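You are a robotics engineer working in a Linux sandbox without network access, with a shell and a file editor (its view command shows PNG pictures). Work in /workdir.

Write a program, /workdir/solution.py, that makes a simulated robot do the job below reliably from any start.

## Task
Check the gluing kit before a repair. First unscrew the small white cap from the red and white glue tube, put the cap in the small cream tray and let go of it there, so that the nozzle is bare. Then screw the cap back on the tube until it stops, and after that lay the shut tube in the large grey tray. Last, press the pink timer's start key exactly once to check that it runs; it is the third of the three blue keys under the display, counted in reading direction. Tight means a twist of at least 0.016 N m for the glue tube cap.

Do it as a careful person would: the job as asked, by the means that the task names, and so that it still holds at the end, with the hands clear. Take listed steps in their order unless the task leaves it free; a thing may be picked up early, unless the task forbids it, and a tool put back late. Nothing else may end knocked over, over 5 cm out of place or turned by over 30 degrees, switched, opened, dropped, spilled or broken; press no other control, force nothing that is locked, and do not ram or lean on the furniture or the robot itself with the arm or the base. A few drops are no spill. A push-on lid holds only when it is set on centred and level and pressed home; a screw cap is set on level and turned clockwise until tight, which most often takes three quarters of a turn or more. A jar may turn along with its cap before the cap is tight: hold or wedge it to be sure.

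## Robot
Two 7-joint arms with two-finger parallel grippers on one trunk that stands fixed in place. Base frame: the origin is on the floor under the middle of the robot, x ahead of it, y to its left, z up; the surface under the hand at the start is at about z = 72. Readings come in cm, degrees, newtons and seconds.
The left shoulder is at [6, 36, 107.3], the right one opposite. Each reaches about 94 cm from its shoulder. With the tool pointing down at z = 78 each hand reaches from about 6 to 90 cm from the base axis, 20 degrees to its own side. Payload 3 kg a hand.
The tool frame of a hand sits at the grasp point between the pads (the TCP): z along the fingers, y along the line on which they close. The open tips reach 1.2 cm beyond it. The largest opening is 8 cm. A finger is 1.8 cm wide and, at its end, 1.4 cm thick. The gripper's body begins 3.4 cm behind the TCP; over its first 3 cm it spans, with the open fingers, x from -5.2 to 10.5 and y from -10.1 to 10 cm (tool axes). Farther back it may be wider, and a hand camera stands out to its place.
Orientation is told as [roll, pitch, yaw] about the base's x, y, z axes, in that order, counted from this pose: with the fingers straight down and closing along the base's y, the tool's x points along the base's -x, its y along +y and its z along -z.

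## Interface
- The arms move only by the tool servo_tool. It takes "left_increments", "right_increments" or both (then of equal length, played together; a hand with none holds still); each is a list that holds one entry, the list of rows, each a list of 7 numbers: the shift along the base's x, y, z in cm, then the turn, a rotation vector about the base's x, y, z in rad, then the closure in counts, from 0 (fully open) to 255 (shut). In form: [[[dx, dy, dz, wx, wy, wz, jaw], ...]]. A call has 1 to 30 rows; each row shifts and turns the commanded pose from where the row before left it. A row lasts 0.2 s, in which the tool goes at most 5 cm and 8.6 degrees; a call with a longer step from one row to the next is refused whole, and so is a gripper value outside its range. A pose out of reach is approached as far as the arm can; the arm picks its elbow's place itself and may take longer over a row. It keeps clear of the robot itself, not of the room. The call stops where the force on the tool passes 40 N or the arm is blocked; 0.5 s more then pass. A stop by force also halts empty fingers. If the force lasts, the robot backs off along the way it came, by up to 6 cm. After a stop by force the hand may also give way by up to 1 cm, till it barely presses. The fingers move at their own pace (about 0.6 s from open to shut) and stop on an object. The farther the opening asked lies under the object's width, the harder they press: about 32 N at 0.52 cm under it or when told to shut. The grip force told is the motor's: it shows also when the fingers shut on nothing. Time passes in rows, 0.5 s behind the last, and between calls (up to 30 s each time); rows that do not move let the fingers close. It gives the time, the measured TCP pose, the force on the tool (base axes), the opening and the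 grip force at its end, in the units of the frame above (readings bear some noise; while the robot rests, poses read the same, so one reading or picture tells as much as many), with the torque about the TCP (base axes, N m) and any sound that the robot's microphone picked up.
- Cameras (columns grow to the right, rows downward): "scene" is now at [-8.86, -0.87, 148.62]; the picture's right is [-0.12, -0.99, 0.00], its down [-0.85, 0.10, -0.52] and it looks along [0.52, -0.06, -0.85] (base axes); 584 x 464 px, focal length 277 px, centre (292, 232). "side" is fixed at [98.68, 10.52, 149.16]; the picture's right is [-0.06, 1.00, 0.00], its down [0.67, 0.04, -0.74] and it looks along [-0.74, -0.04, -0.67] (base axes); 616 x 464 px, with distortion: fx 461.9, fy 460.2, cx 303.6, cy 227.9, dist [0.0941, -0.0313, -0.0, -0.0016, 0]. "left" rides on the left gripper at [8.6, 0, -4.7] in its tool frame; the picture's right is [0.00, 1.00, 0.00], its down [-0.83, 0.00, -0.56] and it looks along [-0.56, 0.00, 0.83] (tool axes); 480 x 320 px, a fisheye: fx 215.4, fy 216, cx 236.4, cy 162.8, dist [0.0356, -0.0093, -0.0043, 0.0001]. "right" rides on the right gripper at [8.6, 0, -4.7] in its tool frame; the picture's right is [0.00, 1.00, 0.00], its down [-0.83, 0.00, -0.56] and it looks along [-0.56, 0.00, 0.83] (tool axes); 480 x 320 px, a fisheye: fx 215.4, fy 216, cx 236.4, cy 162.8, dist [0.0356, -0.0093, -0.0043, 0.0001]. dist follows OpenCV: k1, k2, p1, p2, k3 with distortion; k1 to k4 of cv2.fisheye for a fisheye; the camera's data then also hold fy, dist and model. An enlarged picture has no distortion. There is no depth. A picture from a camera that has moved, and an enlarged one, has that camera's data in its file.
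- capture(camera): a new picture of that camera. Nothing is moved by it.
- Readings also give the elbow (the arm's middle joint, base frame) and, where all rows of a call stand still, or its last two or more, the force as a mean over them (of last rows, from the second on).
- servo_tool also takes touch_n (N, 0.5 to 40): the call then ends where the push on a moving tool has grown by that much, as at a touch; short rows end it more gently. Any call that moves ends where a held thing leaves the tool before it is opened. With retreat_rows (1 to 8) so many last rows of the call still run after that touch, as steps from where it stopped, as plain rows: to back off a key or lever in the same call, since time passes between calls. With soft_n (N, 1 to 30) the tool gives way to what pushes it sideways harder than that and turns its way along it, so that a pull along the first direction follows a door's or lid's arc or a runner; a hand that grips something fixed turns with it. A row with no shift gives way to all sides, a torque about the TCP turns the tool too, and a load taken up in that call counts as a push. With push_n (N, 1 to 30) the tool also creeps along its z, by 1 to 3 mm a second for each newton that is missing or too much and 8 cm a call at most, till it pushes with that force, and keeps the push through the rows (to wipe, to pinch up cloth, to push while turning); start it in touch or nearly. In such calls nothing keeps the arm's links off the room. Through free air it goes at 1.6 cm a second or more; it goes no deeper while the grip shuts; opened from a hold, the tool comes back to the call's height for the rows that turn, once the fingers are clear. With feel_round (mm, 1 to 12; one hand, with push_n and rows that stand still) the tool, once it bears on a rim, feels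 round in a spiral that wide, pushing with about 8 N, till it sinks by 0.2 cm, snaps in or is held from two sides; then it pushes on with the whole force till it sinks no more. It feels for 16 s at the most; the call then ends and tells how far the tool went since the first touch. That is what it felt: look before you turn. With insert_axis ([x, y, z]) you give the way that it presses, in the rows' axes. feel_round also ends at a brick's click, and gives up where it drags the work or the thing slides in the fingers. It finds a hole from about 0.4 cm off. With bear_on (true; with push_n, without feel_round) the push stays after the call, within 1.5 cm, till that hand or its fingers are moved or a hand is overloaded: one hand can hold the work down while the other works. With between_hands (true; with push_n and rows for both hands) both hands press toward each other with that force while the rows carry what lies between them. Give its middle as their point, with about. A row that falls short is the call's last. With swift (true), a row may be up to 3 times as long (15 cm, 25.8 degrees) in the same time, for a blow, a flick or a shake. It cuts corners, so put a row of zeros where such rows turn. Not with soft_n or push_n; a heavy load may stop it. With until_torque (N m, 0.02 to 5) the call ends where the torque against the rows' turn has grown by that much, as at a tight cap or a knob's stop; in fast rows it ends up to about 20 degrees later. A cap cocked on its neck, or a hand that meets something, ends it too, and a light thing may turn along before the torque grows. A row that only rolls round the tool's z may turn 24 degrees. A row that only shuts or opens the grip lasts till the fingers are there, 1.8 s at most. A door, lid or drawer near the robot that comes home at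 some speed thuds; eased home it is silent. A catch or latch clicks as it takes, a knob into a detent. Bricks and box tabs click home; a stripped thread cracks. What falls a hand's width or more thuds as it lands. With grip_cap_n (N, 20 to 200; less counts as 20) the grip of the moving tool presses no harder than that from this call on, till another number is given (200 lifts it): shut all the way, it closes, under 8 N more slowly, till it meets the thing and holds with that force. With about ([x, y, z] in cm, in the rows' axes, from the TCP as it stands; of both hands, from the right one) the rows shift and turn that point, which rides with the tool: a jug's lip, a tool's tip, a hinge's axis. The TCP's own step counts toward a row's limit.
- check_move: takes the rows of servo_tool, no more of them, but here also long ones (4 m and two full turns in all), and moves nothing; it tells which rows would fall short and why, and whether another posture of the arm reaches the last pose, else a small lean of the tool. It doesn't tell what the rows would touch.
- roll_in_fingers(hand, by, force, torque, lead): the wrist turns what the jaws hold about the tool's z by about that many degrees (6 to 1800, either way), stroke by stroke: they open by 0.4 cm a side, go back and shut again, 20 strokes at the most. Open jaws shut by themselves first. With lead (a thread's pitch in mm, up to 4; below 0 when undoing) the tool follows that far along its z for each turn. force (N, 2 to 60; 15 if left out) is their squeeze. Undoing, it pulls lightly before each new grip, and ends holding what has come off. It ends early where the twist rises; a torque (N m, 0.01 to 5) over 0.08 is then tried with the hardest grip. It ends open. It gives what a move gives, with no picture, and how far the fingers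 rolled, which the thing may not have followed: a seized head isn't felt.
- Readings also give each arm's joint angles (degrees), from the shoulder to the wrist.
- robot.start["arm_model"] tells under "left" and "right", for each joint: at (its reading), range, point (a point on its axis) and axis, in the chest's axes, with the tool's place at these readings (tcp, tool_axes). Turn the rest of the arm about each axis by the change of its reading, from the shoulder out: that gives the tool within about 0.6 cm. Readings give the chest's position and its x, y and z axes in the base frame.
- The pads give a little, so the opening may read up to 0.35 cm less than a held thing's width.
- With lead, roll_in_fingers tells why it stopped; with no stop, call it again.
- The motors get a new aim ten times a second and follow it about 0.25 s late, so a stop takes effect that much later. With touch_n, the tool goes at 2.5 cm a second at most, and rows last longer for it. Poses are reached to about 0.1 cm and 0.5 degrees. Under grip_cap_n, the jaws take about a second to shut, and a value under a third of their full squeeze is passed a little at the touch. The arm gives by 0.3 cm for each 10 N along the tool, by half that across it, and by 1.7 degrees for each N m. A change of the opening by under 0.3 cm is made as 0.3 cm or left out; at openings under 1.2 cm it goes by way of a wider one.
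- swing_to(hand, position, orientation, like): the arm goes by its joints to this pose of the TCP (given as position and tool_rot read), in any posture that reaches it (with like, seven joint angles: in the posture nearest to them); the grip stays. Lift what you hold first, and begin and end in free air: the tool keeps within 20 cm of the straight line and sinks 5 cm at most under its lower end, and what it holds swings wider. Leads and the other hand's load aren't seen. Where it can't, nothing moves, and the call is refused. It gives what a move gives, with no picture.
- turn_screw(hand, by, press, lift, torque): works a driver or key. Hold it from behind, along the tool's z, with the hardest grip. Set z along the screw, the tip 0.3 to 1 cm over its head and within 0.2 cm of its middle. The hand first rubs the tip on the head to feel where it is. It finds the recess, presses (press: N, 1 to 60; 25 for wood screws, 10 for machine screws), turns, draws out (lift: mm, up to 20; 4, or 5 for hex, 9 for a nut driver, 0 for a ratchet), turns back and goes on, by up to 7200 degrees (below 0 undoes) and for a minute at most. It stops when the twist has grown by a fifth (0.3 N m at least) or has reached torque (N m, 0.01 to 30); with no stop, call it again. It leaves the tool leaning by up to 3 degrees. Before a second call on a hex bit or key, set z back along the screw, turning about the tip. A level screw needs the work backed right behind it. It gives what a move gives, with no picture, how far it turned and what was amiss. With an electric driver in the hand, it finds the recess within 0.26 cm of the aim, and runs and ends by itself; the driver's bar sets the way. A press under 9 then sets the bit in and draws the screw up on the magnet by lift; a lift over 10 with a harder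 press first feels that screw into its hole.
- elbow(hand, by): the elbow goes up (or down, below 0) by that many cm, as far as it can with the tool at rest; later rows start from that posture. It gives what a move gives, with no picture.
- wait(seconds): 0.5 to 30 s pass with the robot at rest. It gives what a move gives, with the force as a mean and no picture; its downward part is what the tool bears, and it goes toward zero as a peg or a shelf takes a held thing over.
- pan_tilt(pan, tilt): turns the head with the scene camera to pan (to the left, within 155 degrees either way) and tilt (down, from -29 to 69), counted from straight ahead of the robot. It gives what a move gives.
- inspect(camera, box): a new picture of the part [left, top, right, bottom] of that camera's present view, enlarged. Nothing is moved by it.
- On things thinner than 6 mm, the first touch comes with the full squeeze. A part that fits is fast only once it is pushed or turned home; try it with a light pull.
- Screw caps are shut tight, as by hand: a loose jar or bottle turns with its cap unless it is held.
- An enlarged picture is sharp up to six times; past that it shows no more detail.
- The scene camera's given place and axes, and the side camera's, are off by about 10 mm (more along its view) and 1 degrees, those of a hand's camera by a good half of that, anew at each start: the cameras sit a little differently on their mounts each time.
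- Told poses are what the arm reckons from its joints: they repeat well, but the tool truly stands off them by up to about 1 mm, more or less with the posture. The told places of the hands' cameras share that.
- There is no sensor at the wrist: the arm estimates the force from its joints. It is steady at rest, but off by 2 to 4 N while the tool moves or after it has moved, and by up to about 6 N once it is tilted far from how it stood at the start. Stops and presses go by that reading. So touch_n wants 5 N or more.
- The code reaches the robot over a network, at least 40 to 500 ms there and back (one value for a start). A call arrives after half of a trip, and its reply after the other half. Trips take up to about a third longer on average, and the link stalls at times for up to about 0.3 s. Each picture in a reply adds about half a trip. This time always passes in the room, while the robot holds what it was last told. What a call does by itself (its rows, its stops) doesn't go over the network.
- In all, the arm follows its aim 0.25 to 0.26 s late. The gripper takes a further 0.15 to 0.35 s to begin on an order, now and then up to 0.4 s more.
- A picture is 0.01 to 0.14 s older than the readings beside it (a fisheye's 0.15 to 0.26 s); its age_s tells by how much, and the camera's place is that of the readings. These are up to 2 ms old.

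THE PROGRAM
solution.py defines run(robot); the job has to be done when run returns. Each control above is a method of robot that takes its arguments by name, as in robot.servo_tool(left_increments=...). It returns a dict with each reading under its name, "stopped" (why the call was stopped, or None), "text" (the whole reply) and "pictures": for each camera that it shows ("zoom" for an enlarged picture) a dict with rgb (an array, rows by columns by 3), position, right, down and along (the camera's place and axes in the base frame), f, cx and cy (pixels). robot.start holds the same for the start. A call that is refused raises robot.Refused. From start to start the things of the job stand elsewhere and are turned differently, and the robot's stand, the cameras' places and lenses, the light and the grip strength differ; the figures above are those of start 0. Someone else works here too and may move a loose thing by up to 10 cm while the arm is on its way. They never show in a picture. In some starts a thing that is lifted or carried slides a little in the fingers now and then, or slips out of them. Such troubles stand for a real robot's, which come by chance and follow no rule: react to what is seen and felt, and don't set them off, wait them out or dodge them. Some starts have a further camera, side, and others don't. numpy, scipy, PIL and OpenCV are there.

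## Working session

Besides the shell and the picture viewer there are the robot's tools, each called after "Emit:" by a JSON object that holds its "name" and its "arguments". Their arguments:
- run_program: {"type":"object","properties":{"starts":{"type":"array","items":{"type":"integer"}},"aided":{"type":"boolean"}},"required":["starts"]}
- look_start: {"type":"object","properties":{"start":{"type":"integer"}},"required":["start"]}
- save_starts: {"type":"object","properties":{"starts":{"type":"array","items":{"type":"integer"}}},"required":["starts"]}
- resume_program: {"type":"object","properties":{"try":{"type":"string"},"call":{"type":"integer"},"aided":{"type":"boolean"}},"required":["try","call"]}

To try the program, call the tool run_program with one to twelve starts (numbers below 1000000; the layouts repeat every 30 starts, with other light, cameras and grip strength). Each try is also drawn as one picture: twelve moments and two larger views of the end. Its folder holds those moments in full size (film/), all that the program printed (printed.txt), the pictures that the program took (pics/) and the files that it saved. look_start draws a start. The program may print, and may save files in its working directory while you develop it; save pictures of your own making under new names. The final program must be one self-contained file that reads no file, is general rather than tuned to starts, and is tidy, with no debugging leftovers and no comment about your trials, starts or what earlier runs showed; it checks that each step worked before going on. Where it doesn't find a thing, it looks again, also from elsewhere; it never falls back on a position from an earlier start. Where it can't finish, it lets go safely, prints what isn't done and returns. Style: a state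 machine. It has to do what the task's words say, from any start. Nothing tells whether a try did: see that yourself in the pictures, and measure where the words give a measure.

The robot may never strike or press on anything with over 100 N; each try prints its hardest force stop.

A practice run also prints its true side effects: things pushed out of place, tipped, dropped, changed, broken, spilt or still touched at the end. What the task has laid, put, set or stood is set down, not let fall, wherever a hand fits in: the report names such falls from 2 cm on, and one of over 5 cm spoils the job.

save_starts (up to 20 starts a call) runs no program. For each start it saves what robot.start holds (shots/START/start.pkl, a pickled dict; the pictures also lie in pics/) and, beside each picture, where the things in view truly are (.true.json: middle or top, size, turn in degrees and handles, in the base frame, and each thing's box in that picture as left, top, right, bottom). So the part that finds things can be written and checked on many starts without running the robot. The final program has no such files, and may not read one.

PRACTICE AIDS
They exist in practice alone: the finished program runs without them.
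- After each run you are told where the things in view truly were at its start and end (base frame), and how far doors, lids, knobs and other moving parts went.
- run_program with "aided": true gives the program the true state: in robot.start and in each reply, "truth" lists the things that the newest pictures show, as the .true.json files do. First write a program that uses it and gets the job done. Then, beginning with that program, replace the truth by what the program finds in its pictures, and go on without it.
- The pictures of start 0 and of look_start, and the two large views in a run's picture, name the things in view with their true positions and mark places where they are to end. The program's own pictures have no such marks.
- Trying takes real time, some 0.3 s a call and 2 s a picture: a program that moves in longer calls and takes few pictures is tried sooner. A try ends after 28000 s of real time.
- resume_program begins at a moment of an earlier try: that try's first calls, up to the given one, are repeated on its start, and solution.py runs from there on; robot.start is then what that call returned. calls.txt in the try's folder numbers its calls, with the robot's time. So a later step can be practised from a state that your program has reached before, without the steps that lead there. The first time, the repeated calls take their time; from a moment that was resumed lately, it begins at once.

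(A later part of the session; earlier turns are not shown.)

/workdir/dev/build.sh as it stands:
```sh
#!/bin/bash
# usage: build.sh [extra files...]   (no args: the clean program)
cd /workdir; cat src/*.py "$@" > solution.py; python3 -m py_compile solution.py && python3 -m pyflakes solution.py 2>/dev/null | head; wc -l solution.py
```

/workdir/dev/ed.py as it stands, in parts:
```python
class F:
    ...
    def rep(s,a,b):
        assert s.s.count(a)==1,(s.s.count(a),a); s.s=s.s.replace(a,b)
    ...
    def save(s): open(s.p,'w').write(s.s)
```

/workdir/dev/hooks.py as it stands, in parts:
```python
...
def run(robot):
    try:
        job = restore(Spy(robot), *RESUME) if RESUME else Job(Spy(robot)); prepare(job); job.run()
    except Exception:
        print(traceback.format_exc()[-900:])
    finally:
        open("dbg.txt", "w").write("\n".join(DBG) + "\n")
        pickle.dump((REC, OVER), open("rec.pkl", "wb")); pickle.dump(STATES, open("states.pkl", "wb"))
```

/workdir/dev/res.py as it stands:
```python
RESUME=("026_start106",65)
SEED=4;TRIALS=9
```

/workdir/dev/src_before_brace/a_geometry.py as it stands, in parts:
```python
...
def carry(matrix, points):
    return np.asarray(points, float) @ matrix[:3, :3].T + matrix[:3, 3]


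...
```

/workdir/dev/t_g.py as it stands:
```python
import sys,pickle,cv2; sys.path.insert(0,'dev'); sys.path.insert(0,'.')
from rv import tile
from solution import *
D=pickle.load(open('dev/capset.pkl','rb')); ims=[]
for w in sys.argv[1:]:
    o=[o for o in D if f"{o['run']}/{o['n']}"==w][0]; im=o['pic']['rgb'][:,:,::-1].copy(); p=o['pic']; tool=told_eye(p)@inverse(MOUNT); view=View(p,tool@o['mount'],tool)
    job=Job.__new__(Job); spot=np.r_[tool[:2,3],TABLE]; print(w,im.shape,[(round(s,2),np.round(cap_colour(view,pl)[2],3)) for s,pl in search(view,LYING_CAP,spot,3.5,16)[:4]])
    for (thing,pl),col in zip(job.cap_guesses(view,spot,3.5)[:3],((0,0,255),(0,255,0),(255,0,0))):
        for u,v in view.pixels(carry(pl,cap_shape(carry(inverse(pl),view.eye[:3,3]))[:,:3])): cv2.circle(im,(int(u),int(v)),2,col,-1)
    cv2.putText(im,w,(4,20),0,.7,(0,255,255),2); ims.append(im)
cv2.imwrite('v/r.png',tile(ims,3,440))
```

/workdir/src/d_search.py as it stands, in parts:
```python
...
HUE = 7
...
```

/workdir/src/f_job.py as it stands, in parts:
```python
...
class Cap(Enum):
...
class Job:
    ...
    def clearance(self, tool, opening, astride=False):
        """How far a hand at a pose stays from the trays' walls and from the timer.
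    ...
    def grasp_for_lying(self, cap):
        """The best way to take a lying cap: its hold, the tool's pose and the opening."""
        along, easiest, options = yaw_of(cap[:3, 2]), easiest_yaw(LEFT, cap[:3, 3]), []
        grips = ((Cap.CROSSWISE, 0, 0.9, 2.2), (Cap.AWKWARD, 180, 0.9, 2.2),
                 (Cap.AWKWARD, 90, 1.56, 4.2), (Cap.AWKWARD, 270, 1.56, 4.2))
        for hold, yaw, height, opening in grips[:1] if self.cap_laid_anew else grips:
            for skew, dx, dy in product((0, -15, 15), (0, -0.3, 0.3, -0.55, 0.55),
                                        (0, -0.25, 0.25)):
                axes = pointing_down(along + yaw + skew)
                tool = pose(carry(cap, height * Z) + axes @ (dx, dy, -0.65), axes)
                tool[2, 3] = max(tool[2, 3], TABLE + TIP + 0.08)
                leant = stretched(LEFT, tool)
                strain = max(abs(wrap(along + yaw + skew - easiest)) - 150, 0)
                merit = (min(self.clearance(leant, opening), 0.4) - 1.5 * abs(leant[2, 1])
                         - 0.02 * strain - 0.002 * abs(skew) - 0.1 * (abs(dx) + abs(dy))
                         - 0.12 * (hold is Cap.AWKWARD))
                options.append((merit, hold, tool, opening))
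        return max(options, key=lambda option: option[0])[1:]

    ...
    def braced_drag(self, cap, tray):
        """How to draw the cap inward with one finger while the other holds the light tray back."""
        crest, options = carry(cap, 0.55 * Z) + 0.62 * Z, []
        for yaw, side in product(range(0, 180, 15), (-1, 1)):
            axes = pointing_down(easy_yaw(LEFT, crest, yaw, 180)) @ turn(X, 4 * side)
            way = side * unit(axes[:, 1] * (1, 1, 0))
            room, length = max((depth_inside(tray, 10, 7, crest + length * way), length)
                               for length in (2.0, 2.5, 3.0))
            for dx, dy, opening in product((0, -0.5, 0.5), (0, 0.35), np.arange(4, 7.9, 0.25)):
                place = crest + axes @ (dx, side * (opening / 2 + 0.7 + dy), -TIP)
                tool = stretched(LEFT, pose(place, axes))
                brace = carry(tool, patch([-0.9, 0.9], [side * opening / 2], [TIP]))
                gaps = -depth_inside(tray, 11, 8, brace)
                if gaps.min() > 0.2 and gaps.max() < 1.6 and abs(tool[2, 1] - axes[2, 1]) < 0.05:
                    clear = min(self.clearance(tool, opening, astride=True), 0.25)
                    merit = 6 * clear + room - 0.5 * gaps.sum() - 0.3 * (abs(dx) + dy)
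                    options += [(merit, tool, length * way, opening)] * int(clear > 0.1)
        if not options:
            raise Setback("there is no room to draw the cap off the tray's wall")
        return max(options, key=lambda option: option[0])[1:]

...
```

```bash
cd /workdir; sed -i "s/^HUE = .*/HUE = 4/" src/d_search.py; dev/build.sh; (python3 dev/t_exam.py 0 > /tmp/a & python3 dev/t_exam.py 1 > /tmp/b; wait); cat /tmp/a /tmp/b; python3 dev/t_g.py 044/3 044/4 044/88 040/52 040/68 043/5 >/dev/null
```

```text
1870 solution.py
040/40 d1.3 s0.37 e1.1; 040/93 d0.6 s0.30 e1.8; 
[(('away', 'wrong', 'no'), 34), (('near', 'right', 'again'), 6), (('near', 'right', 'sure'), 46), (('near', 'wrong', 'no'), 1), (('off', 'right', 'again'), 4), (('off', 'right', 'sure'), 9), (('off', 'wrong', 'again'), 1)]
040/96 d1.3 s0.24 e2.1; 041/35 d0.1 s0.25 e1.5; 042/21 d0.4 s0.34 e0.7; 
[(('away', 'right', 'no'), 1), (('away', 'right', 'sure'), 2), (('away', 'wrong', 'again'), 1), (('away', 'wrong', 'no'), 27), (('near', 'right', 'again'), 1), (('near', 'right', 'no'), 1), (('near', 'right', 'sure'), 53), (('near', 'wrong', 'no'), 1), (('off', 'right', 'again'), 3), (('off', 'right', 'sure'), 10), (('off', 'wrong', 'no'), 1)]Traceback (most recent call last):
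  File "/workdir/dev/t_g.py", line 7, in <module>
    job=Job.__new__(Job); spot=np.r_[tool[:2,3],TABLE]; print(w,im.shape,[(round(s,2),np.round(cap_colour(view,pl)[2],3)) for s,pl in search(view,LYING_CAP,spot,3.5,16)[:4]])
                                                                                                                                      ~~~~~~^^^^^^^^^^^^^^^^^^^^^^^^^^^^
TypeError: search() takes 4 positional arguments but 5 were given
```

View /workdir/v/r.png

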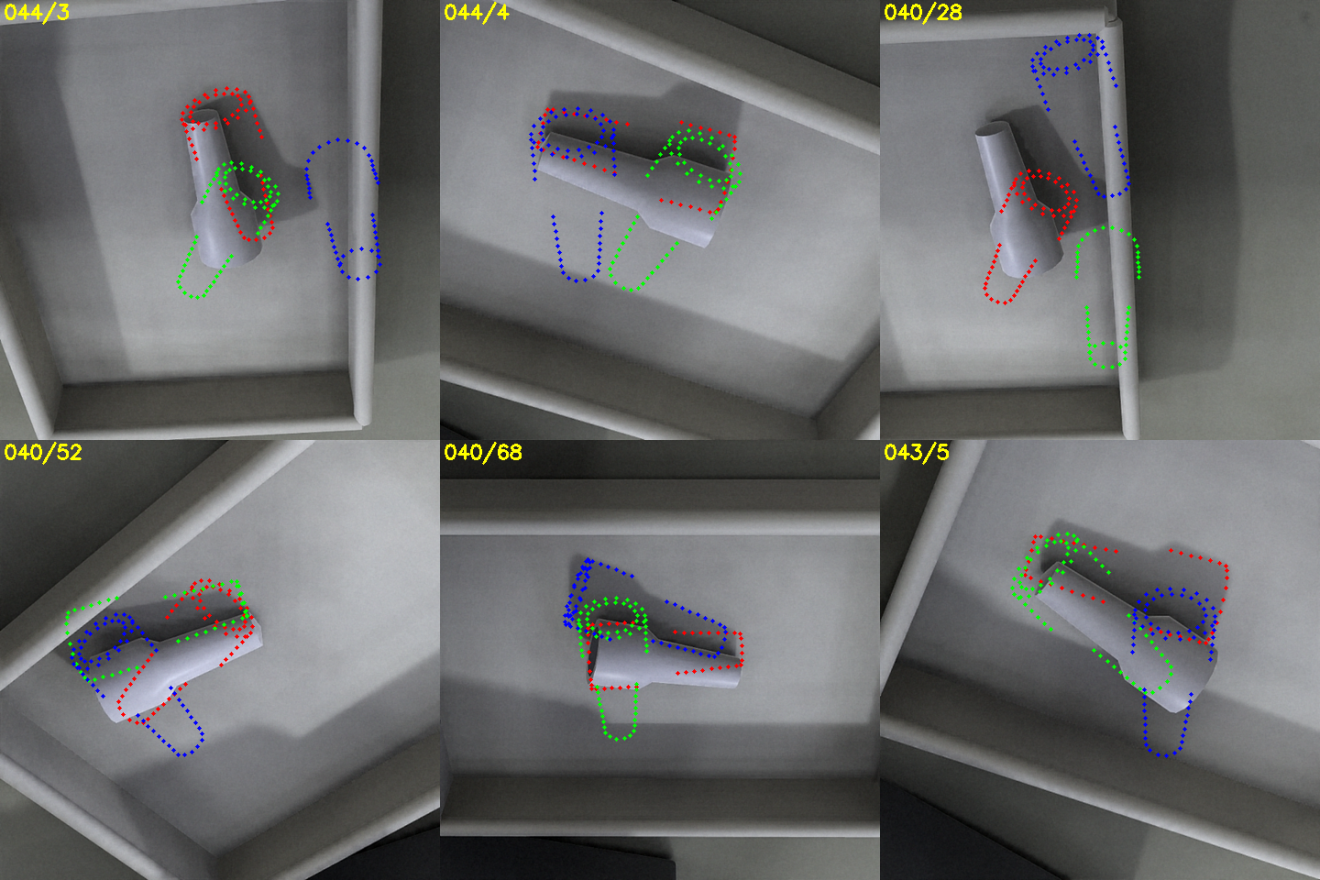

